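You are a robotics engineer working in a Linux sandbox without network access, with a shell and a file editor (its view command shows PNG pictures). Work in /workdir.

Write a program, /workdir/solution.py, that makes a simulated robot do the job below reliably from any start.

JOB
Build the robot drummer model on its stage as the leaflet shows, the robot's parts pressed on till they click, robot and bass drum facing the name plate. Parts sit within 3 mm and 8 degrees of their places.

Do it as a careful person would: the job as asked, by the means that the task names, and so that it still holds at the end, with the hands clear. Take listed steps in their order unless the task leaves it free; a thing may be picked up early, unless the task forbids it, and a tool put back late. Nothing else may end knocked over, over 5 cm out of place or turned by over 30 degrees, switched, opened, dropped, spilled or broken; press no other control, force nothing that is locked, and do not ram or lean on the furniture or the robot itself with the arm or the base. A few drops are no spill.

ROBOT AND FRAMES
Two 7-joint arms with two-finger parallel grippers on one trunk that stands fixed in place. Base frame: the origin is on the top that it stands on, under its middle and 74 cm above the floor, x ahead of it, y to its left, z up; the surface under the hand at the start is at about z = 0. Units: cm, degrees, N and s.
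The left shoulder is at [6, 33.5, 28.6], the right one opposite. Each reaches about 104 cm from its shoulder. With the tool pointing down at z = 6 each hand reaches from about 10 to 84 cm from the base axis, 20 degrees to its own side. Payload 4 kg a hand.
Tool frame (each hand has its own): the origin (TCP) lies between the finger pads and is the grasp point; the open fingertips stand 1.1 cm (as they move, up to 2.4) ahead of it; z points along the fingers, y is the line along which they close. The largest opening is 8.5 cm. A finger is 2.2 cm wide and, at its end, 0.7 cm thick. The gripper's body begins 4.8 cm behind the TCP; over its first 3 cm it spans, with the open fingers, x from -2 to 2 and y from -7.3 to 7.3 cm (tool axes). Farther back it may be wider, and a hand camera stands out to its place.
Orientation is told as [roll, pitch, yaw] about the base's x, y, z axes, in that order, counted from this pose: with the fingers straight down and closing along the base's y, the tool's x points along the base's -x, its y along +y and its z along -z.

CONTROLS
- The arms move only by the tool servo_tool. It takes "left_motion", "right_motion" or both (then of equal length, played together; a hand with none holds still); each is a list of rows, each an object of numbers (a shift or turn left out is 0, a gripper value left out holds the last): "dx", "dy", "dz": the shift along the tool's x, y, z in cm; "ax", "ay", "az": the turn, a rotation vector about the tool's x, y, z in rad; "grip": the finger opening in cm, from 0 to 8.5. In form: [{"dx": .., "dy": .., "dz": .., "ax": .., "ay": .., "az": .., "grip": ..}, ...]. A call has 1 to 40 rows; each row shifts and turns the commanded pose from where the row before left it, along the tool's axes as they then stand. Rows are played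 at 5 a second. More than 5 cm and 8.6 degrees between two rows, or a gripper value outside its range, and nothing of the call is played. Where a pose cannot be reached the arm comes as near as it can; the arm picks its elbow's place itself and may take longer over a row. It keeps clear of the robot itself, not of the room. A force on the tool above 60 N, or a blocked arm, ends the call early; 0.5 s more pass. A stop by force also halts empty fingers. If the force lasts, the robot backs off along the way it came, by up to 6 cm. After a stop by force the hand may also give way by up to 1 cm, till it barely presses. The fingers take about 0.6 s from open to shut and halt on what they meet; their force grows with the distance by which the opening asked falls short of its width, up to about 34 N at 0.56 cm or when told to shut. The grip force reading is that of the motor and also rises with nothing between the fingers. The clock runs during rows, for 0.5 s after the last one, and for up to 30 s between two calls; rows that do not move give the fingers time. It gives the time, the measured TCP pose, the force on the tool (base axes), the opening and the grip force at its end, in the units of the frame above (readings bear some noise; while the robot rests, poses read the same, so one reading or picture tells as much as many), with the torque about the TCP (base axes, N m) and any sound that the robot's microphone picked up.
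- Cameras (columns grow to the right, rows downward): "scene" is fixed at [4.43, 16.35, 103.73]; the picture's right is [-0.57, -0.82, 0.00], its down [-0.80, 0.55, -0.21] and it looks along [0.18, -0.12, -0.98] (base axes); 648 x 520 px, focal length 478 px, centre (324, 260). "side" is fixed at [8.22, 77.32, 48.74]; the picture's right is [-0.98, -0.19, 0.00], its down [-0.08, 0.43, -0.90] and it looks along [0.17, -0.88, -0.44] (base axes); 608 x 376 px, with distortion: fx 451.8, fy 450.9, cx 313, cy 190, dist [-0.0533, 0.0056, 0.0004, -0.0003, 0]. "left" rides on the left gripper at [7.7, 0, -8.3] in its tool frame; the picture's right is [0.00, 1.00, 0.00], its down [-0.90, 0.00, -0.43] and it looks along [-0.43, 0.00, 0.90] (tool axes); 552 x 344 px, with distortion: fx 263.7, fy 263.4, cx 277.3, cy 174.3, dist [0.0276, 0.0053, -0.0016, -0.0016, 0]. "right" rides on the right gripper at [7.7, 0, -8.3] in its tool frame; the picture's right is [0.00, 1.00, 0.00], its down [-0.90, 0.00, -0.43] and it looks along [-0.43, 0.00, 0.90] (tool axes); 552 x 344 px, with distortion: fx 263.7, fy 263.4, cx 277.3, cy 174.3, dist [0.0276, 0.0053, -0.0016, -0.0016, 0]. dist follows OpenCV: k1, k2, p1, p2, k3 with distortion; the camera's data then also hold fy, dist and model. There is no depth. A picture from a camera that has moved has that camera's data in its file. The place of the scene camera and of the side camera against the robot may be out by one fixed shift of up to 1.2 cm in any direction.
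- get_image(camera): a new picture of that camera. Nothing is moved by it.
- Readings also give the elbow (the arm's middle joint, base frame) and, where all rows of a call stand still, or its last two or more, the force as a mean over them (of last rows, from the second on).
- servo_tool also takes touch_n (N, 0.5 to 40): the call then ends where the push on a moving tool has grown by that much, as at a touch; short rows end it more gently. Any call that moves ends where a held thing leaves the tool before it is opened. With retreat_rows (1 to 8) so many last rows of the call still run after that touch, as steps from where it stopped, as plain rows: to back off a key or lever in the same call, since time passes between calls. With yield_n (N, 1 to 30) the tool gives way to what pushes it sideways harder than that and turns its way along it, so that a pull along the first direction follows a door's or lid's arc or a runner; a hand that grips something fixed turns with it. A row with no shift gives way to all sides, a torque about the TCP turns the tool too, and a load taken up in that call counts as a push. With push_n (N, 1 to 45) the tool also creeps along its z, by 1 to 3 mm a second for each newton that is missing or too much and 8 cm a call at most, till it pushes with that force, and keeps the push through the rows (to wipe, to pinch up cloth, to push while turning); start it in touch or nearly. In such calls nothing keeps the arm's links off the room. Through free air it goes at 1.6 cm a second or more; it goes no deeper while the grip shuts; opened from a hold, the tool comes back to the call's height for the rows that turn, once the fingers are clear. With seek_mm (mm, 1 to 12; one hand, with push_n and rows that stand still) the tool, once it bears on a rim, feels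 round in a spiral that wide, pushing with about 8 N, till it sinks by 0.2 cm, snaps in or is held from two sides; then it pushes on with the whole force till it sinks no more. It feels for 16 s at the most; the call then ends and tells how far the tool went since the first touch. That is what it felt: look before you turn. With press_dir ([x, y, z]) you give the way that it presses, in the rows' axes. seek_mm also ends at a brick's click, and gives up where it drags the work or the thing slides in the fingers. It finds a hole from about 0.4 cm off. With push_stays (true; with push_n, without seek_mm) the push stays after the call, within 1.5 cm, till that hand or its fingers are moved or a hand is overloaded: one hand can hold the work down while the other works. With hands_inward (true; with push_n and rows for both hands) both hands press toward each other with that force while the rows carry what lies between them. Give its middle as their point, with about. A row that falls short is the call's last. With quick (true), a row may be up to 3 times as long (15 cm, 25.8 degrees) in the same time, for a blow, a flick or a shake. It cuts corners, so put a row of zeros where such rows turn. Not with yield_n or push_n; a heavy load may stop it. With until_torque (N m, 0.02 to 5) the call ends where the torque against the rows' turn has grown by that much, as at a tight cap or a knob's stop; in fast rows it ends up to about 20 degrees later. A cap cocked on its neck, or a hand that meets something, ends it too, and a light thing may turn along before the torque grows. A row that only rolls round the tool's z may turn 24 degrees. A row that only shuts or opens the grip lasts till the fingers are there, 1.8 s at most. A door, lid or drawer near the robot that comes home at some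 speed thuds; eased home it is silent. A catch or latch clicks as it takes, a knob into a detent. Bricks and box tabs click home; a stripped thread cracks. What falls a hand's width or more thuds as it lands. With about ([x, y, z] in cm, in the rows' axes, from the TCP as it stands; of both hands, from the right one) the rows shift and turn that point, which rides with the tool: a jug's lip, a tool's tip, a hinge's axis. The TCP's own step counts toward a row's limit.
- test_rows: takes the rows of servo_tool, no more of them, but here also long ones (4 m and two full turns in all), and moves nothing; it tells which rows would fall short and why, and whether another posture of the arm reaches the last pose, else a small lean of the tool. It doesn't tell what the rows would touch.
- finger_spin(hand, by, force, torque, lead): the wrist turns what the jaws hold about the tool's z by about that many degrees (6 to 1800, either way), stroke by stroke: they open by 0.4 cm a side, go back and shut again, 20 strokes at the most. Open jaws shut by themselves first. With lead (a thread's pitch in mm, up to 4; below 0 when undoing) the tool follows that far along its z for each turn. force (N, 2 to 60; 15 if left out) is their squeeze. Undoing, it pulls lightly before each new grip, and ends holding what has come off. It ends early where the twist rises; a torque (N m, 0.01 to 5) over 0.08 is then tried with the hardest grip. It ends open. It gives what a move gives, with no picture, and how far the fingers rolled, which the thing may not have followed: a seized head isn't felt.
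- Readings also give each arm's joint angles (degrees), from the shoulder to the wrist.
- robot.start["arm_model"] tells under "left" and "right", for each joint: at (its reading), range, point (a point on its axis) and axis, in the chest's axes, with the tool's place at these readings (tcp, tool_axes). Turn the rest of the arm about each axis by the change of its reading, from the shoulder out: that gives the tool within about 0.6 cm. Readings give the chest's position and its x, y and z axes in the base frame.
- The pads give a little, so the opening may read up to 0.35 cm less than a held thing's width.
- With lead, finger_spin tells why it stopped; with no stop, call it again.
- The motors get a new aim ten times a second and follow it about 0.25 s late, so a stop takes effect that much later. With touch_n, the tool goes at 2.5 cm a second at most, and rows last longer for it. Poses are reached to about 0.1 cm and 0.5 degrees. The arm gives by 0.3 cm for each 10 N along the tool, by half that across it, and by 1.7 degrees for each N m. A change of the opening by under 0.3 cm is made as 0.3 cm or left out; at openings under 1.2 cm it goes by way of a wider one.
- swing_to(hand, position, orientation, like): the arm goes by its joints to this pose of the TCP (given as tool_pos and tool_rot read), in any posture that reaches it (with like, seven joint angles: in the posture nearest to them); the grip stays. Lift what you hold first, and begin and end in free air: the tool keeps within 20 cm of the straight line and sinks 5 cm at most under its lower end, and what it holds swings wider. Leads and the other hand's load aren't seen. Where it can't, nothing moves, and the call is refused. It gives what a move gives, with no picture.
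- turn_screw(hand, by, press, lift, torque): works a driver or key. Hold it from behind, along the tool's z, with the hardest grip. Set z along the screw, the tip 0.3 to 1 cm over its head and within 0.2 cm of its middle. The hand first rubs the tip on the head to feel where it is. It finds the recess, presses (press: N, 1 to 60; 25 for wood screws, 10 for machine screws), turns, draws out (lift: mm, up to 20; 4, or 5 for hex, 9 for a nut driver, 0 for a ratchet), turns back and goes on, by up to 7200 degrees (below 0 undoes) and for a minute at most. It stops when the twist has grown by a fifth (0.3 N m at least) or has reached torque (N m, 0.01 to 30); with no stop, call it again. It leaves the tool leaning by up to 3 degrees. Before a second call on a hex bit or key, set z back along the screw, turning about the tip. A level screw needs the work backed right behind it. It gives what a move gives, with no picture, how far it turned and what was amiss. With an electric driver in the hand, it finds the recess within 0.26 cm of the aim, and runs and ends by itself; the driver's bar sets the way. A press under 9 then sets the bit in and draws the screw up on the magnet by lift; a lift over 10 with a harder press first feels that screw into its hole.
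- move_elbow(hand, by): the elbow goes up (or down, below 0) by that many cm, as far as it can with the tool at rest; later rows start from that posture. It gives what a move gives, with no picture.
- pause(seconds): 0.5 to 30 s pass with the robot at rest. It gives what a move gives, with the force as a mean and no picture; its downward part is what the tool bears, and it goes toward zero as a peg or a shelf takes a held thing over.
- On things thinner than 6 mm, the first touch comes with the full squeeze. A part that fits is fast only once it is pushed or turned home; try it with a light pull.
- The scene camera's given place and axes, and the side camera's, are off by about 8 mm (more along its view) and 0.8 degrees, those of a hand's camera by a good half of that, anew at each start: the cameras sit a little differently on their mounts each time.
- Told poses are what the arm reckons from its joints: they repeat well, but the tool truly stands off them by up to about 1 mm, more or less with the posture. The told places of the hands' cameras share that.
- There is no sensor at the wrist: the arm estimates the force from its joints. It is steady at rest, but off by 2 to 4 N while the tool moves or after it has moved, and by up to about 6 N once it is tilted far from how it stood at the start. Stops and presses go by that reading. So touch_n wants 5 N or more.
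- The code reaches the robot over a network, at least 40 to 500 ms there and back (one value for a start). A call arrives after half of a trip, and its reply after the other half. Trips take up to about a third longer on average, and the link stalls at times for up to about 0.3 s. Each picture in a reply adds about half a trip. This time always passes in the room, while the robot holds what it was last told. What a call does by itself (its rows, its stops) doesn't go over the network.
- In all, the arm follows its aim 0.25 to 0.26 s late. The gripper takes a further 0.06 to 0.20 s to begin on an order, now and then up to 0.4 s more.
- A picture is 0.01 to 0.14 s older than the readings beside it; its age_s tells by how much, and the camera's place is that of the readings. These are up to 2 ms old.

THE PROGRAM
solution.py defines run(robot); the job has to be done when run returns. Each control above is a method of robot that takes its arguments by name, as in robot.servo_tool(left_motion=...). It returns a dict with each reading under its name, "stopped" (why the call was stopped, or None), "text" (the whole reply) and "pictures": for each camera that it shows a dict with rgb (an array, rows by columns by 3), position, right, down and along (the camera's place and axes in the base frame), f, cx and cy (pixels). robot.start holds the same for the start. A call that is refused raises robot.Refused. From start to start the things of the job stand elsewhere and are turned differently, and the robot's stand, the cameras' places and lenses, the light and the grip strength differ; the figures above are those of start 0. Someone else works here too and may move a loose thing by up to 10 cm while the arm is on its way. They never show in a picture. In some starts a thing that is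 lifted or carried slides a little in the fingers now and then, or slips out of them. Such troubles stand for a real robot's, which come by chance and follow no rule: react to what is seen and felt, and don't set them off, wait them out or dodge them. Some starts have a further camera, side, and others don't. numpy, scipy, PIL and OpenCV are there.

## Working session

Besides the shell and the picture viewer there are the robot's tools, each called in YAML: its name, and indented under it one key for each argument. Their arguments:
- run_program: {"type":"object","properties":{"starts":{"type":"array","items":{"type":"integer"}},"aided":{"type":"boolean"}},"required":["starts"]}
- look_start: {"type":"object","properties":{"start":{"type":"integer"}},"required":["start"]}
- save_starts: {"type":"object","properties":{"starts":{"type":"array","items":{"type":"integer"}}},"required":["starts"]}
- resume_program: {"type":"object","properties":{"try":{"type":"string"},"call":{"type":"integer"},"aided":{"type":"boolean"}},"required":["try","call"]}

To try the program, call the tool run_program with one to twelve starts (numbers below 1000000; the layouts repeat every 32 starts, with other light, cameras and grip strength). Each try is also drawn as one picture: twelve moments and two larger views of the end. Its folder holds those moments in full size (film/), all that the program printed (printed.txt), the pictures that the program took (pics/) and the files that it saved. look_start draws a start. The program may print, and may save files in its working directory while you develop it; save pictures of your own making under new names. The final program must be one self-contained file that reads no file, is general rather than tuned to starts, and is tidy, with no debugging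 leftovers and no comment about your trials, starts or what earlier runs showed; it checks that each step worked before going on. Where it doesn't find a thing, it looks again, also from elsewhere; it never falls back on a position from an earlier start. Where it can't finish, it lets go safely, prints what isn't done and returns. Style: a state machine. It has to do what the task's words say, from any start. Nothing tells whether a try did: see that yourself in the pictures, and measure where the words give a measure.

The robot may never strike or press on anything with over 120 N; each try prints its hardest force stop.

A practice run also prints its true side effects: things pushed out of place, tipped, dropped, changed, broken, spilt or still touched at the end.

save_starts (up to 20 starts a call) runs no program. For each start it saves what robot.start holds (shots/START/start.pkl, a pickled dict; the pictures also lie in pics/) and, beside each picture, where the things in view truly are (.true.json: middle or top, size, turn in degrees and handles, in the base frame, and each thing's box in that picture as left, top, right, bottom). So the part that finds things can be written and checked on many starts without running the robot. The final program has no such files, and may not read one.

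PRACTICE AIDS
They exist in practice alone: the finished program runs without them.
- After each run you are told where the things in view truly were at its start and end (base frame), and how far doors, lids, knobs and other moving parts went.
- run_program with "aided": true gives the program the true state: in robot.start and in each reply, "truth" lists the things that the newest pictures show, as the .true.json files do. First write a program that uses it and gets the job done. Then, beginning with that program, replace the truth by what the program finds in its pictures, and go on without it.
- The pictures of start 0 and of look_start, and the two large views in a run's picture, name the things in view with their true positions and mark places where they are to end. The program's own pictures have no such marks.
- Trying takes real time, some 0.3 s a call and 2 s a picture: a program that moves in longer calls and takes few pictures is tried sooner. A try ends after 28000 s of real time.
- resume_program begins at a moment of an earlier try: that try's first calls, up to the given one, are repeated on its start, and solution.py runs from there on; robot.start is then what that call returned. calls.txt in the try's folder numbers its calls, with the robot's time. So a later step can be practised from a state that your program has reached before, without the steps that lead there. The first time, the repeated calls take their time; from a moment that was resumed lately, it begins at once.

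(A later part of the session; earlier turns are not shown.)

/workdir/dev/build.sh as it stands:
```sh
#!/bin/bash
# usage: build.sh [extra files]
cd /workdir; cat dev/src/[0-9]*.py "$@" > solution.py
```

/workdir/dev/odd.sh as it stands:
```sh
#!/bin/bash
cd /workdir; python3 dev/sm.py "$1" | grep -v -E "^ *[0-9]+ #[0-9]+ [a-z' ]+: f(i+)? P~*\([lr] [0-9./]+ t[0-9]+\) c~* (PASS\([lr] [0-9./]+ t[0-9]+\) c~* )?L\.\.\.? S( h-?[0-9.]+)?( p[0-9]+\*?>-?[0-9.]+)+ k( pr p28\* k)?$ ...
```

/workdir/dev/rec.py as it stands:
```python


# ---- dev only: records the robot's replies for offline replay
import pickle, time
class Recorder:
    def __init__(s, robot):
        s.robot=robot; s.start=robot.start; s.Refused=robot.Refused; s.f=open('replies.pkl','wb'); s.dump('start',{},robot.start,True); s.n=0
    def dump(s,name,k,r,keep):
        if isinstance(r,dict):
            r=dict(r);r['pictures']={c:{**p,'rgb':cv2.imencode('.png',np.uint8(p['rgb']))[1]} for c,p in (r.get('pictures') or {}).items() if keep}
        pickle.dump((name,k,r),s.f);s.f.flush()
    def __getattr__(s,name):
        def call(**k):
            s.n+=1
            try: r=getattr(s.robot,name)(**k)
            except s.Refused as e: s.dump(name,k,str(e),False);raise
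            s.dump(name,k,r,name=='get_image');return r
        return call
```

```bash
cd /workdir; sed -n 1770,2090p solution.py
```

```text
# -------------------------------------------------------------------------------------- state machine

State = enum.Enum('State', 'SURVEY CHOOSE FIND PICK SHOVE CARRY PASS_ON LINE_UP SEAT PRESS CHECK '
                           'SET_DOWN RECOVER REVIEW FINISH')

HOVER = PEG + 0.35  # the height of a part over its seat while it is lined up
TOUCH, SETTLING, COAXING, CLICKING = 6, 8, 12, 28  # forces
EMPTY = 0.3  # an opening with nothing between the fingers
MOST_TRIES = 12


class Builder:
    """Builds the model. Each state is a method that returns the next state; a setback leads to RECOVER."""

    def __init__(self, robot):
        self.cell = Cell(robot)
        self.scene = Scene(self.cell)
        self.planner = Planner(self.cell)
        self.troubles = (Setback, robot.Refused, ValueError, IndexError)  # the last two: a fit or a plan came up empty
        self.part = self.hand = None
        self.surveys = self.reviews = self.setbacks = 0
        self.passes = self.misses = self.stumbles = 0  # since the part was picked up

    def run(self):
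        state = State.SURVEY
        while state:
            try:
                state = getattr(self, state.name.lower())()
            except self.troubles as trouble:
                print(f'{state.name}, {self.part.name if self.part else "stage"}: {trouble}')
                self.setbacks += 1
                self.stumbles += 1
                if self.part:
                    self.part.tries += 1
                state = State.RECOVER if self.setbacks < 80 else State.FINISH

    def survey(self):
        """Looks over the whole table and finds everything that is not yet in its place."""
        scene = self.scene
        self.surveys += 1
        if self.surveys == 1:
            for hand in self.cell.hands:
                hand.servo(glide(hand.aim, pose((36, 20 * hand.side, 21), TOOL_DOWN)))
            for hand in self.cell.hands:
                hand.raise_elbow()
                hand.reset_posture()
        pictures = scene.tour()
        if scene.board.pose is None:
            scene.find_room(pictures)
        else:
            scene.find_stage_again(pictures)
        scene.find_parts([part for part in scene.parts if not part.seated], pictures)
        return State.CHOOSE

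    def choose(self):
        """Takes the first part in the leaflet's order that is still to do and has something to stand on."""
        if self.scene.board.pose is None:
            return State.SURVEY if self.surveys < 3 else State.FINISH
        self.part = next((part for part in self.scene.parts if not part.done and part.tries < MOST_TRIES
                          and (part.parent is self.scene.stage or part.parent.done)), None)
        if self.part is None:
            return State.REVIEW
        return State.CHECK if self.part.seated else State.FIND

    def find(self):
        """Makes sure where the part lies and which way round."""
        part = self.part
        for twin in self.scene.parts:
            if twin.kind is part.kind and twin is not part and not twin.seated and twin.pose is not None:
                if part.pose is None or part.crosses(twin) != (part.tries // 2 % 2 == 1):
                    part.trade(twin)
        if part.pose is not None and (part.certain or self.scene.inspect(part)):
            return State.PICK
        part.tries += 2
        return State.SURVEY if self.surveys < 9 else State.CHOOSE

    def pick(self):
        """Picks the part up. Where that cannot be done, or fails again and again, the part is shoved first."""
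        part = self.part
        part.fumbles += 1
        for hand, grasp, lean, width in self.planner.picks(part) if part.fumbles % 4 else ():
            if self.cell.try_to_go(hand, part.pose @ grasp @ lean @ BACK, width + SPARE):
                break
        else:
            return State.SHOVE
        self.hand, part.certain = hand, False
        self.passes = self.misses = self.stumbles = 0
        if not self.scene.refine(part, [*part.pictures[:3], hand.picture()]):
            raise Setback('it is not where it was')
        self.close_on(hand, grasp, width, lean)
        hand.slide(LIFT @ hand.aim, step=0.8)
        part.fumbles = 0
        return State.CARRY

    def shove(self):
        """Pushes the part a little way along with the shut fingertips, clear of what it lies against."""
        part = self.part
        part.certain = False
        for hand, tool, stroke in self.planner.shoves(part):
            if self.cell.try_to_go(hand, LIFT @ tool, 0):
                break
        else:
            raise Setback('there is no way to grip it')
        self.hand = hand
        if hand.slide(tool, step=0.35, touch_n=TOUCH + 1):
            hand.slide(shift(z=0.15) @ hand.aim)
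        hand.slide(stroke @ hand.aim, step=0.3, touch_n=TOUCH + 2)
        hand.slide(LIFT @ hand.aim, step=1)
        part.pose = pose(0.6 * stroke[:3, 3]) @ part.pose
        part.tries += 1
        return State.CHOOSE

    def close_on(self, hand, grasp, width, lean=EYE):
        """Feels its way to the grasp, shuts the fingers, which squares the part to them, and checks their width."""
        tool = self.part.pose @ grasp @ lean
        hand.slide(tool @ shift(z=-2.5), touch_n=TOUCH + 2)
        if hand.slide(tool, step=0.35, touch_n=TOUCH + 1):
            if length(hand.tool[:3, 3] - tool[:3, 3]) > 0.45:
                raise Setback('the fingers met something on the way')
            hand.slide(hand.aim @ shift(z=-0.15))
        hand.grip(0)
        if abs(hand.width - width) > 0.45:
            hand.grip(width + SPARE)
            raise Setback('the fingers did not close on it')
        self.part.pose = tool @ inverse(grasp)
        hand.take(self.part)

    def let_go(self, hand):
        hand.load = None
        hand.grip(hand.width + SPARE)
        hand.slide(hand.aim @ BACK, step=1.2)

    def feel_load(self):
        if self.hand.width < EMPTY:
            raise Setback('it has slipped from the fingers')

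    def carry(self):
        """Takes the part to its seat if the grasp allows, and has the other hand's camera watch."""
        hand = self.hand
        self.feel_load()
        self.scene.locate_load(hand, [hand.picture()])
        if self.stumbles > 2 or self.part.tries >= MOST_TRIES:
            if self.part.parent is not self.scene.stage:
                self.part.parent.done = False
            return State.SET_DOWN
        if any(self.cell.try_to_go(hand, LIFT @ tool) for tool in self.planner.seats(hand)):
            self.scene.watch(hand)
            return State.LINE_UP
        return State.PASS_ON if self.passes < 2 else State.SET_DOWN

    def pass_on(self):
        """Hands the part over to the other hand."""
        part, giver, taker = self.part, self.hand, self.hand.other
        self.passes += 1
        at_seat = self.planner.table(taker, part, part.seat).min(0)
        for _, tool, grasp, width in self.planner.meetings(giver, part, giver.hold, giver.width, at_seat):
            if self.cell.try_to_go(giver, tool) and self.cell.try_to_go(taker, part.pose @ grasp @ BACK, width + SPARE):
                break
        else:
            return State.SET_DOWN
        self.feel_load()
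        pictures = self.cell.pictures(taker)
        if not (self.scene.locate_load(giver, pictures) and self.scene.refine(part, pictures)):
            raise Setback('the other hand does not see it')
        self.close_on(taker, grasp, width)
        self.hand = taker
        self.let_go(giver)
        return State.CARRY

    def measure_load(self):
        """Measures the held part against its seat, in pictures from both hands."""
        self.feel_load()
        pictures = self.cell.pictures(self.hand)
        if not self.scene.locate_load(self.hand, pictures):
            raise Setback('it is not to be seen in the fingers')
        if not self.scene.measure_seat(self.part, pictures):
            raise Setback('its seat is not where it was')

    def over_seat(self, height):
        """The aim that holds the part this far over its seat."""
        return shift(z=height) @ self.part.seat @ inverse(self.part.pose) @ self.hand.aim

    def line_up(self):
        """Holds the socket just over the peg."""
        for _ in range(5):
            self.measure_load()
            sideways, height, degrees = self.part.misfit
            if sideways < 0.15 and PEG < height < HOVER + 0.4 and degrees < 3:
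                return State.SEAT
            if degrees > 12 or sideways > 2:
                raise Setback('it has shifted in the fingers')
            if height > HOVER + 1 or height < PEG + 0.1:
                self.hand.slide(self.over_seat(HOVER + 0.6), touch_n=TOUCH + 2)
            self.hand.slide(self.over_seat(HOVER), step=0.3, still=2, touch_n=TOUCH + 2)
        raise Setback('it does not hold still over its peg')

    def seat(self):
        """Lowers the part onto its peg by touch, pushes it home and lets go. After a miss it aims a little aside."""
        part, hand = self.part, self.hand
        way = (self.scene.stage.pose @ turn(Z, 137 * (self.misses - 1)))[:3, :3] @ -Y
        nudge = pose(way * min(0.1 * self.misses, 0.13 + 0.012 * self.misses))
        centred = length(carry(inverse(hand.hold), 0.7 * fingertip_reach(hand.width) * Z[None])[0, :2]) < 1.3
        self.cell.sounds = ''
        hand.slide(nudge @ self.over_seat(HOVER - 0.1), still=1)
        hand.slide(shift(z=-0.35 - part.misfit[1]) @ hand.aim, step=0.12, touch_n=TOUCH)
        if centred and part.misfit[1] > 0.3:
            hand.push(COAXING)
        if part.misfit[1] < 0.62:
            hand.push(CLICKING if part.kind.crown and centred else SETTLING)
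            self.measure_load()
        if not -0.4 < part.misfit[1] < (0.55 if part.kind.crown else 0.3) or part.misfit[2] > 9:
            hand.slide(shift(z=2) @ hand.aim, step=0.6)
            self.misses += 1
            if self.misses % 5 == 0:
                raise Setback('it does not go onto its peg')
            return State.LINE_UP
        self.straighten(part.parent)
        part.seated, part.clicked = True, 'snap' in self.cell.sounds
        self.let_go(hand)
        return State.CHECK

    def straighten(self, parent):
        """Turns what the held part stands on back into line, if it has been turned within the play of its peg."""
        if parent is not self.scene.stage and not parent.clicked and not parent.kind.is_round and parent.misfit[2] > 2:
            correction = pose((parent.seat - parent.pose)[:3] @ self.part.offset[:, 3])
            self.hand.slide(correction @ self.hand.aim, step=0.1, still=2)
            self.measure_load()

    def check(self):
        """Looks whether the part sits in its place."""
        part, scene = self.part, self.scene
        if not (scene.measure_seat(part, self.cell.pictures(self.hand)) and part.in_place):
            part.pose = part.seat
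            pictures = scene.round_stage(40, 24)
            scene.find_stage_again(pictures)
            is_seen = scene.measure_seat(part, pictures)
            part.clicked = part.clicked and part.in_place
            if not (is_seen and part.in_place):
                scene.unseat(part)
                raise Setback('it does not sit in its place')
        if part.kind.crown and not part.clicked:
            return State.PRESS
        part.done = True
        return State.CHOOSE

    def press(self):
        """Presses one of the robot's parts home with the shut fingertips."""
        part = self.part
        for hand, tool in self.planner.presses(part):
            if self.cell.try_to_go(hand, LIFT @ tool, 0):
                break
        else:
            raise Setback('there is no way to press it')
        self.hand, self.cell.sounds = hand, ''
        hand.slide(shift(z=0.6) @ tool, touch_n=TOUCH + 2)
        hand.slide(shift(z=-0.9) @ tool, step=0.15, touch_n=TOUCH)
        hand.push(CLICKING + 2 * part.tries)
        part.clicked = 'snap' in self.cell.sounds
        hand.slide(shift(z=1.5) @ LIFT @ tool)
        hand.grip(4)
        if not part.clicked:
            raise Setback('it did not click')
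        return State.CHECK

    def set_down(self):
        """Puts the part on a free spot of the board, to take it anew."""
        hand = self.hand
        self.part.tries += 1
        for tool in self.planner.rests(hand):
            if self.cell.try_to_go(hand, LIFT @ tool):
                hand.slide(shift(z=-1.5) @ tool, step=0.3, touch_n=TOUCH)
                self.let_go(hand)
                return State.CHOOSE
        raise Setback('there is no place to put it down')

    def recover(self):
        """Draws the hands back, and finds out whether the part is still held and the stage still in its place."""
        scene = self.scene
        for hand in self.cell.hands:
            if hand.load and hand.width < EMPTY:
                hand.load.pose = shift(z=2 - hand.load.centre[2]) @ hand.load.pose
                hand.load = None
            self.cell.withdraw(hand)
        if scene.board.pose is not None and not scene.measure([], self.cell.pictures(self.cell.hands[0]))[0]:
            scene.find_stage_again(scene.round_stage(55, 28))
        if self.hand and self.hand.load:
            return State.CARRY
        return State.SURVEY if self.part and self.part.tries % 4 == 3 else State.CHOOSE

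    def review(self):
        """Looks the whole model over; what has come out of place is done again."""
        scene, done = self.scene, [part for part in self.scene.parts if part.done]
        self.reviews += 1
        pictures = scene.round_stage(35, 24)
        for part in done:
            part.done = False
        for part, is_seen in zip(done, scene.measure(done, pictures)[1:]):
            part.done = is_seen and part.in_place
        return State.FINISH if all(part.done for part in done) or self.reviews > 3 else State.CHOOSE

    def finish(self):
        """Takes the hands clear and tells what is not done."""
        for hand in self.cell.hands * 2:
            with contextlib.suppress(*self.troubles):
                if hand.load:
                    hand.slide(shift(z=-hand.load.centre[2]) @ hand.aim, step=0.7, touch_n=TOUCH + 2)
                    self.let_go(hand)
                self.cell.withdraw(hand)
                self.cell.park(hand, lambda park: abs(abs(park[1, 3]) - 38))
        missing = [part.name for part in self.scene.parts if not part.done]
        print('Not done: ' + ', '.join(missing) if missing else 'The drummer is built.')


def run(robot):
    Builder(robot).run()
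```

```bash
cd /workdir; dev/build.sh dev/rec.py dev/log.py; cmp solution.py tmp/solution_029_logger.py && echo same
```

```text
same
```

run_program:
  starts: [1024,1026,1029,1030,1032,1034]

```text
start 1024: the program ran to its end; ended at 1038 s after 540 calls; force stops 0; side effects: none; picture: runs/030_start1024/film.png
truly, at the start (base frame, cm): model stage middle [37.3, -2.5, 2.2], turned -90.0 degrees; model bass drum middle [42.8, 17.5, 5.3], turned -90.0 degrees; small model tom middle [12.6, 13.4, 1.4], turned -132.0 degrees; large model tom middle [20.7, 31.2, 2.7], turned 92.0 degrees; model floor tom middle [43.3, 30.0, 3.5], turned -90.0 degrees; model snare drum middle [22.8, 4.4, 3.4], turned 53.0 degrees; model cymbal stand middle [33.8, 13.3, 6.3], turned -145.0 degrees; large model cymbal middle [14.0, 21.6, 0.8], turned -173.0 degrees; model cymbal stand middle [45.3, -19.5, 6.3], turned -90.0 degrees; small model cymbal middle [14.8, -8.3, 0.8], turned -178.0 degrees; seated robot legs middle [43.3, -35.5, 3.7], turned -90.0 degrees; robot torso middle [43.8, -27.0, 3.6], turned -90.0 degrees; robot arm middle [14.2, -23.6, 0.6], turned 169.0 degrees; robot arm middle [24.1, -32.3, 1.5], turned -119.0 degrees; robot head middle [27.4, -43.3, 1.6], turned -170.0 degrees; drummer leaflet middle [63.4, -4.2, 13.3], turned -91.0 degrees
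truly, at the end (base frame, cm): model stage middle [37.4, -2.5, 2.2], turned -90.0 degrees; model bass drum middle [32.2, -2.5, 6.9], turned -88.0 degrees; small model tom middle [32.3, -5.1, 11.7], turned 148.0 degrees; large model tom middle [32.1, 0.1, 12.1], turned 132.0 degrees; model floor tom middle [40.2, 4.1, 5.1], turned -9.0 degrees; model snare drum middle [40.1, -9.1, 5.0], turned -47.0 degrees; model cymbal stand middle [32.2, 7.3, 7.9], turned -64.0 degrees; large model cymbal middle [32.2, 7.4, 13.1], turned -172.0 degrees; model cymbal stand middle [32.1, -12.3, 7.9], turned -90.0 degrees; small model cymbal middle [32.1, -12.3, 13.1], turned 162.0 degrees; seated robot legs middle [41.7, -2.5, 5.3], turned -90.0 degrees; robot torso middle [43.2, -2.5, 9.8], turned -89.0 degrees; robot arm middle [40.5, 0.7, 11.0], turned -89.0 degrees; robot arm middle [40.6, -5.7, 11.0], turned -90.0 degrees; robot head middle [43.2, -2.5, 12.8], turned -90.0 degrees; teal band t-shirt middle [37.8, 56.9, 3.6], its own corners (two of the hem, then the upper outer ends) [[37.3, 64.8, 0.5], [38.1, 57.6, 0.5], [27.9, 52.0, 0.5], [45.4, 62.4, 0.5]], the middle of its top edge [35.4, 48.5, 0.9], 21% lying open
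The drummer is built.
clock 1038 setbacks 0

start 1026: the program ran to its end; ended at 1332 s after 568 calls; force stops 0; side effects: none; picture: runs/030_start1026/film.png
truly, at the start (base frame, cm): model stage middle [38.0, -2.5, 2.2], turned -90.0 degrees; model bass drum middle [43.5, 17.5, 5.3], turned -90.0 degrees; small model tom middle [23.6, 5.9, 2.3], turned -124.0 degrees; large model tom middle [15.9, 32.7, 1.8], turned -133.0 degrees; model floor tom middle [43.9, 30.1, 3.5], turned -90.0 degrees; model snare drum middle [34.0, 23.5, 3.4], turned -90.0 degrees; model cymbal stand middle [34.0, 14.5, 6.3], turned -90.0 degrees; large model cymbal middle [16.0, 7.0, 0.8], turned 34.0 degrees; model cymbal stand middle [34.2, -18.2, 6.3], turned -21.0 degrees; small model cymbal middle [20.7, -9.9, 1.7], turned 178.0 degrees; seated robot legs middle [44.1, -35.4, 3.7], turned -90.0 degrees; robot torso middle [44.5, -26.9, 3.6], turned -90.0 degrees; robot arm middle [14.4, -23.8, 0.6], turned -137.0 degrees; robot arm middle [23.7, -26.8, 1.5], turned -162.0 degrees; robot head middle [31.6, -42.8, 1.8], turned -127.0 degrees; drummer leaflet middle [63.2, -2.5, 13.3], turned -90.0 degrees
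truly, at the end (base frame, cm): model stage middle [38.1, -2.5, 2.2], turned -90.0 degrees; model bass drum middle [32.9, -2.5, 6.9], turned -91.0 degrees; small model tom middle [32.9, -5.1, 11.7], turned -104.0 degrees; large model tom middle [33.0, 0.1, 12.1], turned -73.0 degrees; model floor tom middle [40.9, 4.1, 5.1], turned -90.0 degrees; model snare drum middle [40.9, -9.1, 5.0], turned 170.0 degrees; model cymbal stand middle [32.9, 7.3, 7.9], turned -130.0 degrees; large model cymbal middle [32.9, 7.3, 13.1], turned 74.0 degrees; model cymbal stand middle [32.9, -12.2, 7.9], turned -2.0 degrees; small model cymbal middle [32.9, -12.2, 13.1], turned 158.0 degrees; seated robot legs middle [42.4, -2.5, 5.3], turned -90.0 degrees; robot torso middle [43.9, -2.5, 9.8], turned -90.0 degrees; robot arm middle [41.3, 0.7, 11.0], turned -90.0 degrees; robot arm middle [41.3, -5.7, 11.0], turned -90.0 degrees; robot head middle [43.9, -2.5, 12.8], turned -90.0 degrees; teal band t-shirt middle [37.8, 56.9, 3.6], its own corners (two of the hem, then the upper outer ends) [[37.3, 64.8, 0.5], [38.1, 57.6, 0.5], [27.9, 52.0, 0.5], [45.4, 62.4, 0.5]], the middle of its top edge [35.4, 48.5, 0.9], 21% lying open
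truly, parts that move: seventh cooler louvre turns from 0 (shut) to 35 (open) degrees: 0 at the start, 0 to 0 on the way, 0 at the end
PICK, torso: it is not where it was
The drummer is built.
clock 1332 setbacks 1

start 1029: the program ran to its end; ended at 1141 s after 620 calls; force stops 0; side effects: none; picture: runs/030_start1029/film.png
truly, at the start (base frame, cm): model stage middle [37.3, -7.5, 2.2], turned -90.0 degrees; model bass drum middle [42.8, 12.5, 5.3], turned -90.0 degrees; small model tom middle [19.2, 23.3, 2.3], turned 156.0 degrees; large model tom middle [20.6, 30.4, 2.7], turned 73.0 degrees; model floor tom middle [43.3, 25.0, 3.5], turned -90.0 degrees; model snare drum middle [8.4, 9.1, 2.5], turned 77.0 degrees; model cymbal stand middle [33.3, 9.5, 6.3], turned -90.0 degrees; large model cymbal middle [22.9, 1.0, 1.7], turned -90.0 degrees; model cymbal stand middle [54.1, -22.3, 4.7], turned -60.0 degrees; small model cymbal middle [8.5, -3.4, 0.8], turned 14.0 degrees; seated robot legs middle [43.4, -40.5, 3.7], turned -90.0 degrees; robot torso middle [43.8, -32.0, 3.6], turned -90.0 degrees; robot arm middle [18.3, -29.7, 1.5], turned -94.0 degrees; robot arm middle [28.2, -34.0, 2.4], turned -90.0 degrees; robot head middle [30.7, -48.2, 1.7], turned -145.0 degrees; drummer leaflet middle [63.6, -7.9, 13.3], turned -91.0 degrees
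truly, at the end (base frame, cm): model stage middle [37.4, -7.5, 2.2], turned -90.0 degrees; model bass drum middle [32.2, -7.5, 6.9], turned -90.0 degrees; small model tom middle [32.3, -10.1, 11.7], turned 156.0 degrees; large model tom middle [32.2, -4.9, 12.1], turned 133.0 degrees; model floor tom middle [40.2, -0.9, 5.1], turned 30.0 degrees; model snare drum middle [40.2, -14.1, 5.0], turned -43.0 degrees; model cymbal stand middle [32.2, 2.3, 7.9], turned -29.0 degrees; large model cymbal middle [32.2, 2.3, 13.1], turned -88.0 degrees; model cymbal stand middle [32.2, -17.3, 7.9], turned 129.0 degrees; small model cymbal middle [32.2, -17.3, 13.1], turned -5.0 degrees; seated robot legs middle [41.7, -7.5, 5.3], turned -90.0 degrees; robot torso middle [43.2, -7.5, 9.8], turned -91.0 degrees; robot arm middle [40.6, -4.3, 11.0], turned -91.0 degrees; robot arm middle [40.5, -10.7, 11.0], turned -91.0 degrees; robot head middle [43.2, -7.5, 12.8], turned -92.0 degrees; teal band t-shirt middle [37.7, 51.9, 3.6], its own corners (two of the hem, then the upper outer ends) [[37.3, 59.8, 0.5], [38.1, 52.6, 0.5], [27.9, 47.0, 0.5], [45.4, 57.4, 0.5]], the middle of its top edge [35.4, 43.5, 0.9], 21% lying open
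truly, parts that move: cooler power button slides from 0 (shut) to 1 (open) mm: -0 at the start, -0 to -0 on the way, -0 at the end; cooler swing button slides from 0 (shut) to 1 (open) mm: -0 at the start, -0 to -0 on the way, -0 at the end
SEAT, bass drum: it does not go onto its peg
The drummer is built.
clock 1141 setbacks 1

start 1030: the program ran to its end; ended at 1192 s after 580 calls; force stops 0; side effects: none; picture: runs/030_start1030/film.png
truly, at the start (base frame, cm): model stage middle [39.5, -3.7, 2.2], turned 90.0 degrees; model bass drum middle [42.8, 17.5, 5.3], turned -90.0 degrees; small model tom middle [6.0, 19.7, 1.4], turned 12.0 degrees; large model tom middle [21.3, 33.2, 2.7], turned 34.0 degrees; model floor tom middle [43.3, 30.0, 3.5], turned -90.0 degrees; model snare drum middle [7.0, 7.4, 2.5], turned 176.0 degrees; model cymbal stand middle [49.2, 12.4, 6.3], turned -36.0 degrees; large model cymbal middle [20.6, 24.7, 1.7], turned 5.0 degrees; model cymbal stand middle [45.3, -19.5, 6.3], turned -90.0 degrees; small model cymbal middle [10.7, -9.6, 0.8], turned -30.0 degrees; seated robot legs middle [43.3, -35.5, 3.7], turned -90.0 degrees; robot torso middle [43.8, -27.0, 3.6], turned -90.0 degrees; robot arm middle [21.9, -22.5, 1.5], turned -50.0 degrees; robot arm middle [27.2, -43.4, 1.1], turned -92.0 degrees; robot head middle [11.5, -25.8, 1.3], turned 124.0 degrees; drummer leaflet middle [63.6, -3.2, 13.3], turned -90.0 degrees
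truly, at the end (base frame, cm): model stage middle [39.5, -3.7, 2.2], turned 90.0 degrees; model bass drum middle [44.8, -3.7, 6.9], turned 90.0 degrees; small model tom middle [44.8, -1.2, 11.7], turned -48.0 degrees; large model tom middle [44.8, -6.3, 12.1], turned 93.0 degrees; model floor tom middle [36.7, -10.4, 5.1], turned -110.0 degrees; model snare drum middle [36.8, 2.9, 5.0], turned -145.0 degrees; model cymbal stand middle [44.8, 6.0, 7.9], turned -76.0 degrees; large model cymbal middle [44.8, -13.5, 13.1], turned 5.0 degrees; model cymbal stand middle [44.7, -13.5, 7.9], turned -70.0 degrees; small model cymbal middle [44.8, 6.0, 13.1], turned 70.0 degrees; seated robot legs middle [35.2, -3.7, 5.3], turned 90.0 degrees; robot torso middle [33.7, -3.7, 9.8], turned 90.0 degrees; robot arm middle [36.3, -0.5, 11.0], turned 90.0 degrees; robot arm middle [36.3, -6.9, 11.0], turned 90.0 degrees; robot head middle [33.7, -3.7, 12.8], turned 90.0 degrees; teal band t-shirt middle [37.8, 56.9, 3.6], its own corners (two of the hem, then the upper outer ends) [[37.3, 64.8, 0.5], [38.1, 57.6, 0.5], [27.9, 52.0, 0.5], [45.4, 62.4, 0.5]], the middle of its top edge [35.4, 48.5, 0.9], 21% lying open
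truly, parts that move: cooler swing button slides from 0 (shut) to 1 (open) mm: -0 at the start, -0 to -0 on the way, -0 at the end
The drummer is built.
clock 1192 setbacks 0

start 1032: the program ran to its end; ended at 1140 s after 563 calls; force stops 0; side effects: none; picture: runs/030_start1032/film.png
truly, at the start (base frame, cm): model stage middle [37.3, -7.5, 2.2], turned -90.0 degrees; model bass drum middle [42.8, 12.5, 5.3], turned -90.0 degrees; small model tom middle [12.9, -0.8, 1.4], turned 48.0 degrees; large model tom middle [19.8, 32.5, 1.8], turned 113.0 degrees; model floor tom middle [43.3, 25.0, 3.5], turned -90.0 degrees; model snare drum middle [13.7, 20.5, 2.5], turned -115.0 degrees; model cymbal stand middle [33.3, 9.5, 6.3], turned -90.0 degrees; large model cymbal middle [18.6, 9.8, 1.7], turned 108.0 degrees; model cymbal stand middle [44.1, -23.4, 6.3], turned 112.0 degrees; small model cymbal middle [21.1, -4.3, 1.7], turned -164.0 degrees; seated robot legs middle [43.3, -40.5, 3.7], turned -90.0 degrees; robot torso middle [43.8, -32.0, 3.6], turned -90.0 degrees; robot arm middle [28.2, -26.5, 2.4], turned -90.0 degrees; robot arm middle [28.2, -34.0, 2.4], turned -90.0 degrees; robot head middle [19.0, -32.8, 2.2], turned -68.0 degrees; drummer leaflet middle [63.3, -6.1, 13.3], turned -91.0 degrees
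truly, at the end (base frame, cm): model stage middle [37.4, -7.5, 2.2], turned -90.0 degrees; model bass drum middle [32.2, -7.6, 6.9], turned -90.0 degrees; small model tom middle [32.2, -10.2, 11.7], turned 108.0 degrees; large model tom middle [32.2, -5.0, 12.1], turned -166.0 degrees; model floor tom middle [40.2, -1.0, 5.1], turned 28.0 degrees; model snare drum middle [40.2, -14.1, 5.0], turned 124.0 degrees; model cymbal stand middle [32.2, 2.3, 7.9], turned -50.0 degrees; large model cymbal middle [32.2, 2.2, 13.1], turned -152.0 degrees; model cymbal stand middle [32.1, -17.3, 7.9], turned 112.0 degrees; small model cymbal middle [32.2, -17.3, 13.1], turned 176.0 degrees; seated robot legs middle [41.7, -7.6, 5.3], turned -91.0 degrees; robot torso middle [43.2, -7.6, 9.8], turned -90.0 degrees; robot arm middle [40.6, -4.4, 11.0], turned -90.0 degrees; robot arm middle [40.6, -10.8, 11.0], turned -90.0 degrees; robot head middle [43.2, -7.6, 12.8], turned -90.0 degrees; teal band t-shirt middle [37.8, 51.9, 3.6], its own corners (two of the hem, then the upper outer ends) [[37.3, 59.8, 0.5], [38.1, 52.6, 0.5], [27.9, 47.0, 0.5], [45.4, 57.4, 0.5]], the middle of its top edge [35.4, 43.5, 0.9], 21% lying open
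PICK, head: the fingers did not close on it
PICK, head: the left arm fell short of its path
LINE_UP, large cymbal: its seat is not where it was
LINE_UP, large cymbal: its seat is not where it was
The drummer is built.
clock 1140 setbacks 4

start 1034: the program ran to its end; ended at 1264 s after 535 calls; force stops 0; side effects: none; picture: runs/030_start1034/film.png
truly, at the start (base frame, cm): model stage middle [37.3, -2.5, 2.2], turned -90.0 degrees; model bass drum middle [42.8, 17.5, 5.3], turned -90.0 degrees; small model tom middle [11.7, 26.1, 1.4], turned -139.0 degrees; large model tom middle [21.5, 33.2, 2.7], turned -36.0 degrees; model floor tom middle [43.3, 30.0, 3.5], turned -90.0 degrees; model snare drum middle [33.3, 23.5, 3.4], turned -90.0 degrees; model cymbal stand middle [33.3, 14.5, 6.3], turned -90.0 degrees; large model cymbal middle [14.8, 4.1, 0.8], turned -136.0 degrees; model cymbal stand middle [45.3, -19.5, 6.3], turned -90.0 degrees; small model cymbal middle [15.6, -12.6, 0.8], turned 26.0 degrees; seated robot legs middle [43.3, -35.5, 3.7], turned -90.0 degrees; robot torso middle [43.8, -27.0, 3.6], turned -90.0 degrees; robot arm middle [18.8, -23.9, 1.5], turned 170.0 degrees; robot arm middle [28.2, -29.0, 2.4], turned -90.0 degrees; robot head middle [27.5, -43.1, 1.3], turned -170.0 degrees; drummer leaflet middle [62.3, -1.1, 13.3], turned -89.0 degrees
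truly, at the end (base frame, cm): model stage middle [37.4, -2.5, 2.2], turned -90.0 degrees; model bass drum middle [32.2, -2.5, 6.9], turned -91.0 degrees; small model tom middle [32.2, -5.1, 11.7], turned -138.0 degrees; large model tom middle [32.3, 0.1, 12.1], turned -17.0 degrees; model floor tom middle [40.2, 4.0, 5.1], turned -2.0 degrees; model snare drum middle [40.2, -9.2, 5.0], turned 169.0 degrees; model cymbal stand middle [32.3, 7.3, 7.9], turned -130.0 degrees; large model cymbal middle [32.3, 7.2, 13.1], turned -96.0 degrees; model cymbal stand middle [32.2, -12.3, 7.9], turned -110.0 degrees; small model cymbal middle [32.2, -12.3, 13.1], turned 6.0 degrees; seated robot legs middle [41.8, -2.6, 5.3], turned -90.0 degrees; robot torso middle [43.2, -2.6, 9.8], turned -89.0 degrees; robot arm middle [40.6, 0.6, 11.0], turned -89.0 degrees; robot arm middle [40.6, -5.8, 11.0], turned -90.0 degrees; robot head middle [43.2, -2.6, 12.8], turned -89.0 degrees; teal band t-shirt middle [37.8, 56.9, 3.6], its own corners (two of the hem, then the upper outer ends) [[37.3, 64.8, 0.5], [38.1, 57.6, 0.5], [27.9, 52.0, 0.5], [45.4, 62.4, 0.5]], the middle of its top edge [35.4, 48.5, 0.9], 21% lying open
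The drummer is built.
clock 1264 setbacks 0
```

```bash
cd /workdir; dev/odd.sh '030_*' 2>&1 | cut -c1-200 | head -120
```

```text
== 030_start1024
 552 #277 floor tom: f P(l 4.56/4.60 t0) c L.. S h0.88 p12>0.86 L.. S h-0.03 p8>-0.05 k
== 030_start1026
 199 #73 torso: f P !! it is not where it was#76  fiii P(r 2.81/2.85 t10) c L.. S h0.12 p28*>-0.01 k
== 030_start1029
 240 #108 right arm: f P(l 1.60/1.55 t7) c PASS(r 1.20/1.20 t34) c L.. S h0.91 L.. S h0.15 p8>0.13 k pr p28* k
 610 #306 bass drum: f P(l 4.00/4.00 t0) c L.. S h1.24 p12>1.22 L.. S h1.27 p12>1.24 L.. S h1.29 p12>1.24 L.. S h1.26 p12>1.24 L.. S h1.29 p12>1.27 !! it does not go onto its peg#369  c L... S h0.99 p
== 030_start1030
 729 #351 large tom: f P(l 4.01/4.00 t31) c L.. S h0.80 p12>0.67 L.. S h0.78 p12>0.73 L.. S h0.78 p12>0.70 L.. S p8>-0.17 k
1130 #557 : REVIEW
1152 #566 small tom: k
== 030_start1032
 397 #181 head: fii P !! the fingers did not close on it#205  fii P !! the left arm fell short of its path#224  f P(r 3.80/3.80 t30) c L.. S h0.70 p12>0.44 p28*>-0.28 k
 959 #466 large cym: f P(l 1.27/1.30 t18) c L.. !! its seat is not where it was#489  c L.. !! its seat is not where it was#501  c L.. S h-0.03 p8>-0.04 k
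== 030_start1034
```

run_program:
  starts: [1035,1036,1039,1041,1042,1045]

```text
start 1035: the program ran to its end; ended at 1597 s after 662 calls; force stops 0; side effects: none; picture: runs/031_start1035/film.png
truly, at the start (base frame, cm): model stage middle [32.3, -2.5, 2.2], turned -90.0 degrees; model bass drum middle [37.8, 17.5, 5.3], turned -90.0 degrees; small model tom middle [17.5, 23.8, 2.3], turned 144.0 degrees; large model tom middle [17.1, 34.3, 2.7], turned 58.0 degrees; model floor tom middle [38.3, 30.0, 3.5], turned -90.0 degrees; model snare drum middle [17.9, 4.8, 3.4], turned 159.0 degrees; model cymbal stand middle [28.3, 14.5, 6.3], turned -90.0 degrees; large model cymbal middle [0.2, 10.6, 0.8], turned -44.0 degrees; model cymbal stand middle [49.0, -16.5, 4.8], turned 30.0 degrees; small model cymbal middle [15.9, -6.3, 1.7], turned 20.0 degrees; seated robot legs middle [38.3, -35.5, 3.7], turned -90.0 degrees; robot torso middle [38.8, -27.0, 3.6], turned -90.0 degrees; robot arm middle [13.4, -25.2, 1.5], turned -118.0 degrees; robot arm middle [19.9, -42.0, 1.0], turned -91.0 degrees; robot head middle [23.3, -36.5, 2.2], turned -90.0 degrees; drummer leaflet middle [58.2, -2.5, 13.3], turned -90.0 degrees
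truly, at the end (base frame, cm): model stage middle [32.4, -2.5, 2.2], turned -90.0 degrees; model bass drum middle [27.2, -2.5, 6.9], turned -89.0 degrees; small model tom middle [27.2, -5.1, 11.7], turned 145.0 degrees; large model tom middle [27.1, 0.1, 12.1], turned 77.0 degrees; model floor tom middle [35.2, 4.2, 5.1], turned 172.0 degrees; model snare drum middle [35.2, -9.0, 5.0], turned 59.0 degrees; model cymbal stand middle [27.2, 7.3, 7.9], turned -110.0 degrees; large model cymbal middle [27.2, 7.3, 13.1], turned -124.0 degrees; model cymbal stand middle [27.2, -12.3, 7.9], turned -157.0 degrees; small model cymbal middle [27.2, -12.3, 13.1], turned 20.0 degrees; seated robot legs middle [36.7, -2.5, 5.3], turned -90.0 degrees; robot torso middle [38.2, -2.5, 9.8], turned -90.0 degrees; robot arm middle [35.6, 0.7, 11.0], turned -90.0 degrees; robot arm middle [35.5, -5.7, 11.0], turned -90.0 degrees; robot head middle [38.2, -2.5, 12.8], turned -90.0 degrees; teal band t-shirt middle [32.8, 56.9, 3.6], its own corners (two of the hem, then the upper outer ends) [[32.3, 64.8, 0.5], [33.1, 57.6, 0.5], [22.9, 52.0, 0.5], [40.4, 62.4, 0.5]], the middle of its top edge [30.4, 48.5, 0.9], 21% lying open
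truly, parts that move: cooler swing button slides from 0 (shut) to 1 (open) mm: -0 at the start, -0 to -0 on the way, -0 at the end; seventh cooler louvre turns from 0 (shut) to 35 (open) degrees: 0 at the start, 0 to 0 on the way, 0 at the end
PICK, small tom: the fingers did not close on it
The drummer is built.
clock 1597 setbacks 1

start 1036: the program ran to its end; ended at 1115 s after 571 calls; force stops 0; side effects: none; picture: runs/031_start1036/film.png
truly, at the start (base frame, cm): model stage middle [37.3, -2.5, 2.2], turned -90.0 degrees; model bass drum middle [42.8, 17.5, 5.3], turned -90.0 degrees; small model tom middle [14.2, 12.3, 1.4], turned 15.0 degrees; large model tom middle [19.2, 31.8, 2.7], turned 151.0 degrees; model floor tom middle [43.3, 30.0, 3.5], turned -90.0 degrees; model snare drum middle [11.3, 23.5, 2.5], turned -129.0 degrees; model cymbal stand middle [33.3, 14.5, 6.3], turned -90.0 degrees; large model cymbal middle [22.9, 6.0, 1.7], turned -90.0 degrees; model cymbal stand middle [45.3, -19.5, 6.3], turned -90.0 degrees; small model cymbal middle [17.6, -11.2, 1.4], turned -29.0 degrees; seated robot legs middle [43.3, -35.5, 3.7], turned -90.0 degrees; robot torso middle [43.8, -27.0, 3.6], turned -90.0 degrees; robot arm middle [15.4, -24.6, 0.6], turned -58.0 degrees; robot arm middle [28.2, -29.0, 2.4], turned -90.0 degrees; robot head middle [28.3, -36.5, 2.2], turned -90.0 degrees; drummer leaflet middle [62.5, -2.9, 13.3], turned -92.0 degrees
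truly, at the end (base frame, cm): model stage middle [37.3, -2.5, 2.2], turned -90.0 degrees; model bass drum middle [32.1, -2.5, 6.9], turned -87.0 degrees; small model tom middle [32.2, -5.1, 11.7], turned -44.0 degrees; large model tom middle [32.0, 0.1, 12.1], turned -146.0 degrees; model floor tom middle [40.2, 4.1, 5.1], turned 151.0 degrees; model snare drum middle [40.1, -9.1, 5.0], turned 151.0 degrees; model cymbal stand middle [32.2, 7.3, 7.9], turned -30.0 degrees; large model cymbal middle [32.2, 7.3, 13.1], turned -31.0 degrees; model cymbal stand middle [32.1, -12.3, 7.9], turned -90.0 degrees; small model cymbal middle [32.2, -12.2, 13.1], turned -65.0 degrees; seated robot legs middle [41.7, -2.5, 5.3], turned -90.0 degrees; robot torso middle [43.1, -2.5, 9.8], turned -90.0 degrees; robot arm middle [40.6, 0.7, 11.0], turned -90.0 degrees; robot arm middle [40.5, -5.7, 11.0], turned -90.0 degrees; robot head middle [43.1, -2.5, 12.8], turned -90.0 degrees; teal band t-shirt middle [37.8, 56.9, 3.6], its own corners (two of the hem, then the upper outer ends) [[37.3, 64.8, 0.5], [38.1, 57.6, 0.5], [27.9, 52.0, 0.5], [45.4, 62.4, 0.5]], the middle of its top edge [35.4, 48.5, 0.9], 21% lying open
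The drummer is built.
clock 1115 setbacks 0

start 1039: the program ran to its end; ended at 1468 s after 617 calls; force stops 0; side effects: none; picture: runs/031_start1039/film.png
truly, at the start (base frame, cm): model stage middle [37.3, -2.5, 2.2], turned -90.0 degrees; model bass drum middle [42.8, 17.5, 5.3], turned -90.0 degrees; small model tom middle [14.6, 14.3, 1.5], turned 92.0 degrees; large model tom middle [20.8, 35.4, 2.7], turned -141.0 degrees; model floor tom middle [43.3, 30.0, 3.5], turned -90.0 degrees; model snare drum middle [2.6, 16.2, 2.5], turned 29.0 degrees; model cymbal stand middle [33.3, 14.5, 6.3], turned -90.0 degrees; large model cymbal middle [18.3, 5.4, 1.6], turned 11.0 degrees; model cymbal stand middle [40.0, -18.2, 6.3], turned 147.0 degrees; small model cymbal middle [11.3, -7.7, 0.8], turned 171.0 degrees; seated robot legs middle [43.3, -35.5, 3.7], turned -90.0 degrees; robot torso middle [43.8, -27.0, 3.6], turned -90.0 degrees; robot arm middle [28.2, -21.5, 2.4], turned -90.0 degrees; robot arm middle [16.7, -28.2, 0.6], turned 81.0 degrees; robot head middle [29.2, -43.4, 1.3], turned 30.0 degrees; drummer leaflet middle [62.6, -5.3, 13.3], turned -93.0 degrees
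truly, at the end (base frame, cm): model stage middle [37.4, -2.5, 2.2], turned -90.0 degrees; model bass drum middle [32.2, -2.4, 6.9], turned -90.0 degrees; small model tom middle [32.2, -5.0, 11.7], turned -34.0 degrees; large model tom middle [32.2, 0.1, 12.1], turned -81.0 degrees; model floor tom middle [40.2, 4.1, 5.1], turned 71.0 degrees; model snare drum middle [40.1, -9.1, 5.0], turned -30.0 degrees; model cymbal stand middle [32.2, 7.3, 7.9], turned -30.0 degrees; large model cymbal middle [32.2, 7.3, 13.1], turned 111.0 degrees; model cymbal stand middle [32.2, -12.3, 7.9], turned 167.0 degrees; small model cymbal middle [32.2, -12.2, 13.1], turned 171.0 degrees; seated robot legs middle [41.7, -2.5, 5.3], turned -90.0 degrees; robot torso middle [43.2, -2.5, 9.8], turned -90.0 degrees; robot arm middle [40.6, 0.7, 11.0], turned -90.0 degrees; robot arm middle [40.6, -5.7, 11.0], turned -90.0 degrees; robot head middle [43.2, -2.5, 12.8], turned -91.0 degrees; teal band t-shirt middle [37.8, 56.9, 3.6], its own corners (two of the hem, then the upper outer ends) [[37.3, 64.8, 0.5], [38.1, 57.6, 0.5], [27.9, 52.0, 0.5], [45.4, 62.4, 0.5]], the middle of its top edge [35.4, 48.5, 0.9], 21% lying open
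truly, parts that move: seventh cooler louvre turns from 0 (shut) to 35 (open) degrees: 0 at the start, 0 to 0 on the way, 0 at the end; cooler swing button slides from 0 (shut) to 1 (open) mm: -0 at the start, -0 to -0 on the way, -0 at the end
PICK, large tom: it is not where it was
The drummer is built.
clock 1468 setbacks 1

start 1041: the program ran to its end; ended at 1092 s after 555 calls; force stops 0; side effects: none; picture: runs/031_start1041/film.png
truly, at the start (base frame, cm): model stage middle [37.3, -2.5, 2.2], turned -90.0 degrees; model bass drum middle [42.8, 17.5, 5.3], turned -90.0 degrees; small model tom middle [12.7, 24.9, 1.4], turned -148.0 degrees; large model tom middle [22.4, 34.2, 2.7], turned -34.0 degrees; model floor tom middle [43.3, 30.0, 3.5], turned -90.0 degrees; model snare drum middle [21.7, 25.0, 3.4], turned -156.0 degrees; model cymbal stand middle [33.3, 14.5, 6.3], turned -90.0 degrees; large model cymbal middle [13.1, 7.7, 0.8], turned 27.0 degrees; model cymbal stand middle [45.3, -19.5, 6.3], turned -90.0 degrees; small model cymbal middle [12.3, -1.8, 0.8], turned 132.0 degrees; seated robot legs middle [43.3, -35.5, 3.7], turned -90.0 degrees; robot torso middle [43.8, -27.0, 3.6], turned -90.0 degrees; robot arm middle [19.6, -28.8, 1.5], turned 142.0 degrees; robot arm middle [28.2, -29.0, 2.4], turned -90.0 degrees; robot head middle [31.9, -43.1, 1.7], turned 8.0 degrees; drummer leaflet middle [63.8, -0.7, 13.3], turned -90.0 degrees
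truly, at the end (base frame, cm): model stage middle [37.5, -2.2, 2.2], turned -89.0 degrees; model bass drum middle [32.3, -2.3, 6.9], turned -90.0 degrees; small model tom middle [32.3, -4.9, 11.7], turned -168.0 degrees; large model tom middle [32.4, 0.2, 12.1], turned 6.0 degrees; model floor tom middle [40.3, 4.4, 5.1], turned -50.0 degrees; model snare drum middle [40.4, -8.8, 5.0], turned -176.0 degrees; model cymbal stand middle [32.2, 7.5, 7.9], turned 109.0 degrees; large model cymbal middle [32.3, 7.5, 13.1], turned 88.0 degrees; model cymbal stand middle [32.4, -12.1, 7.9], turned -71.0 degrees; small model cymbal middle [32.4, -12.0, 13.1], turned 132.0 degrees; seated robot legs middle [41.9, -2.2, 5.3], turned -89.0 degrees; robot torso middle [43.3, -2.2, 9.8], turned -89.0 degrees; robot arm middle [40.7, 1.0, 11.0], turned -89.0 degrees; robot arm middle [40.8, -5.4, 11.0], turned -89.0 degrees; robot head middle [43.3, -2.2, 12.8], turned -88.0 degrees; teal band t-shirt middle [37.8, 56.9, 3.6], its own corners (two of the hem, then the upper outer ends) [[37.3, 64.8, 0.5], [38.1, 57.6, 0.5], [27.9, 52.0, 0.5], [45.4, 62.4, 0.5]], the middle of its top edge [35.4, 48.5, 0.9], 21% lying open
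truly, parts that move: cooler swing button slides from 0 (shut) to 1 (open) mm: -0 at the start, -0 to -0 on the way, -0 at the end
CARRY, large cymbal's stand: it has slipped from the fingers
The drummer is built.
clock 1092 setbacks 1

start 1042: the program ran to its end; ended at 1466 s after 722 calls; force stops 0; side effects: none; picture: runs/031_start1042/film.png
truly, at the start (base frame, cm): model stage middle [37.3, -2.5, 2.2], turned -90.0 degrees; model bass drum middle [42.8, 17.5, 5.3], turned -90.0 degrees; small model tom middle [19.1, 11.8, 2.3], turned 126.0 degrees; large model tom middle [17.8, 34.3, 1.8], turned 82.0 degrees; model floor tom middle [43.3, 30.0, 3.5], turned -90.0 degrees; model snare drum middle [19.4, 23.6, 3.4], turned -22.0 degrees; model cymbal stand middle [33.3, 14.5, 6.3], turned -90.0 degrees; large model cymbal middle [11.8, 7.4, 0.8], turned 85.0 degrees; model cymbal stand middle [45.3, -19.5, 6.3], turned -90.0 degrees; small model cymbal middle [16.3, -13.3, 0.8], turned -75.0 degrees; seated robot legs middle [43.3, -35.5, 3.7], turned -90.0 degrees; robot torso middle [43.8, -27.0, 3.6], turned -90.0 degrees; robot arm middle [24.0, -40.1, 1.5], turned -86.0 degrees; robot arm middle [21.4, -26.8, 1.5], turned 51.0 degrees; robot head middle [28.3, -36.5, 2.2], turned -90.0 degrees; drummer leaflet middle [63.2, -1.6, 13.3], turned -90.0 degrees
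truly, at the end (base frame, cm): model stage middle [37.4, -2.5, 2.2], turned -90.0 degrees; model bass drum middle [32.2, -2.5, 6.9], turned -91.0 degrees; small model tom middle [32.1, -5.1, 11.7], turned -112.0 degrees; large model tom middle [32.2, 0.1, 12.1], turned 122.0 degrees; model floor tom middle [40.2, 4.1, 5.1], turned 49.0 degrees; model snare drum middle [40.2, -9.1, 5.0], turned -103.0 degrees; model cymbal stand middle [32.2, 7.3, 7.9], turned -30.0 degrees; large model cymbal middle [32.2, 7.3, 13.1], turned 125.0 degrees; model cymbal stand middle [32.2, -12.3, 7.9], turned -70.0 degrees; small model cymbal middle [32.2, -12.3, 13.1], turned -94.0 degrees; seated robot legs middle [41.7, -2.5, 5.3], turned -90.0 degrees; robot torso middle [43.2, -2.5, 9.8], turned -89.0 degrees; robot arm middle [40.6, -5.7, 11.0], turned -89.0 degrees; robot arm middle [40.6, 0.7, 11.0], turned -89.0 degrees; robot head middle [43.2, -2.5, 12.8], turned -89.0 degrees; teal band t-shirt middle [37.8, 56.9, 3.6], its own corners (two of the hem, then the upper outer ends) [[37.3, 64.8, 0.5], [38.1, 57.6, 0.5], [27.9, 52.0, 0.5], [45.4, 62.4, 0.5]], the middle of its top edge [35.4, 48.5, 0.9], 21% lying open
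truly, parts that move: cooler swing button slides from 0 (shut) to 1 (open) mm: -0 at the start, -0 to -0 on the way, -0 at the end
LINE_UP, left arm: it does not hold still over its peg
SEAT, left arm: it does not go onto its peg
SEAT, left arm: it does not go onto its peg
PICK, snare drum: it is not where it was
The drummer is built.
clock 1466 setbacks 4

start 1045: the program ran to its end; ended at 1394 s after 649 calls; force stops 0; side effects: none; picture: runs/031_start1045/film.png
truly, at the start (base frame, cm): model stage middle [37.3, -7.5, 2.2], turned -90.0 degrees; model bass drum middle [42.8, 12.5, 5.3], turned -90.0 degrees; small model tom middle [24.5, -8.0, 2.3], turned -124.0 degrees; large model tom middle [19.1, 26.8, 2.7], turned 175.0 degrees; model floor tom middle [43.3, 25.0, 3.5], turned -90.0 degrees; model snare drum middle [7.9, 8.7, 2.5], turned -119.0 degrees; model cymbal stand middle [33.3, 9.5, 6.3], turned -90.0 degrees; large model cymbal middle [20.2, 2.3, 1.7], turned 155.0 degrees; model cymbal stand middle [52.5, -24.9, 5.4], turned 3.0 degrees; small model cymbal middle [17.1, -15.0, 1.3], turned -50.0 degrees; seated robot legs middle [43.3, -40.5, 3.7], turned -90.0 degrees; robot torso middle [43.8, -32.0, 3.6], turned -90.0 degrees; robot arm middle [15.3, -34.3, 0.6], turned 151.0 degrees; robot arm middle [20.3, -26.6, 1.5], turned -168.0 degrees; robot head middle [28.3, -41.5, 2.2], turned -90.0 degrees; drummer leaflet middle [63.5, -0.2, 13.3], turned -89.0 degrees
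truly, at the end (base frame, cm): model stage middle [37.3, -7.5, 2.2], turned -90.0 degrees; model bass drum middle [32.1, -7.5, 6.9], turned -92.0 degrees; small model tom middle [32.1, -10.0, 11.7], turned 176.0 degrees; large model tom middle [32.2, -4.8, 12.1], turned -127.0 degrees; model floor tom middle [40.1, -0.9, 5.1], turned 31.0 degrees; model snare drum middle [40.1, -14.1, 5.0], turned 120.0 degrees; model cymbal stand middle [32.2, 2.3, 7.9], turned -51.0 degrees; large model cymbal middle [32.2, 2.2, 13.1], turned 175.0 degrees; model cymbal stand middle [32.1, -17.3, 7.9], turned -18.0 degrees; small model cymbal middle [32.2, -17.3, 13.1], turned -111.0 degrees; seated robot legs middle [41.7, -7.5, 5.3], turned -90.0 degrees; robot torso middle [43.1, -7.5, 9.8], turned -91.0 degrees; robot arm middle [40.5, -10.7, 11.0], turned -91.0 degrees; robot arm middle [40.6, -4.3, 11.0], turned -90.0 degrees; robot head middle [43.1, -7.5, 12.8], turned -90.0 degrees; teal band t-shirt middle [37.8, 51.9, 3.6], its own corners (two of the hem, then the upper outer ends) [[37.3, 59.8, 0.5], [38.1, 52.6, 0.5], [27.9, 47.0, 0.5], [45.4, 57.4, 0.5]], the middle of its top edge [35.4, 43.5, 0.9], 21% lying open
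PICK, head: the fingers did not close on it
The drummer is built.
clock 1394 setbacks 1
```

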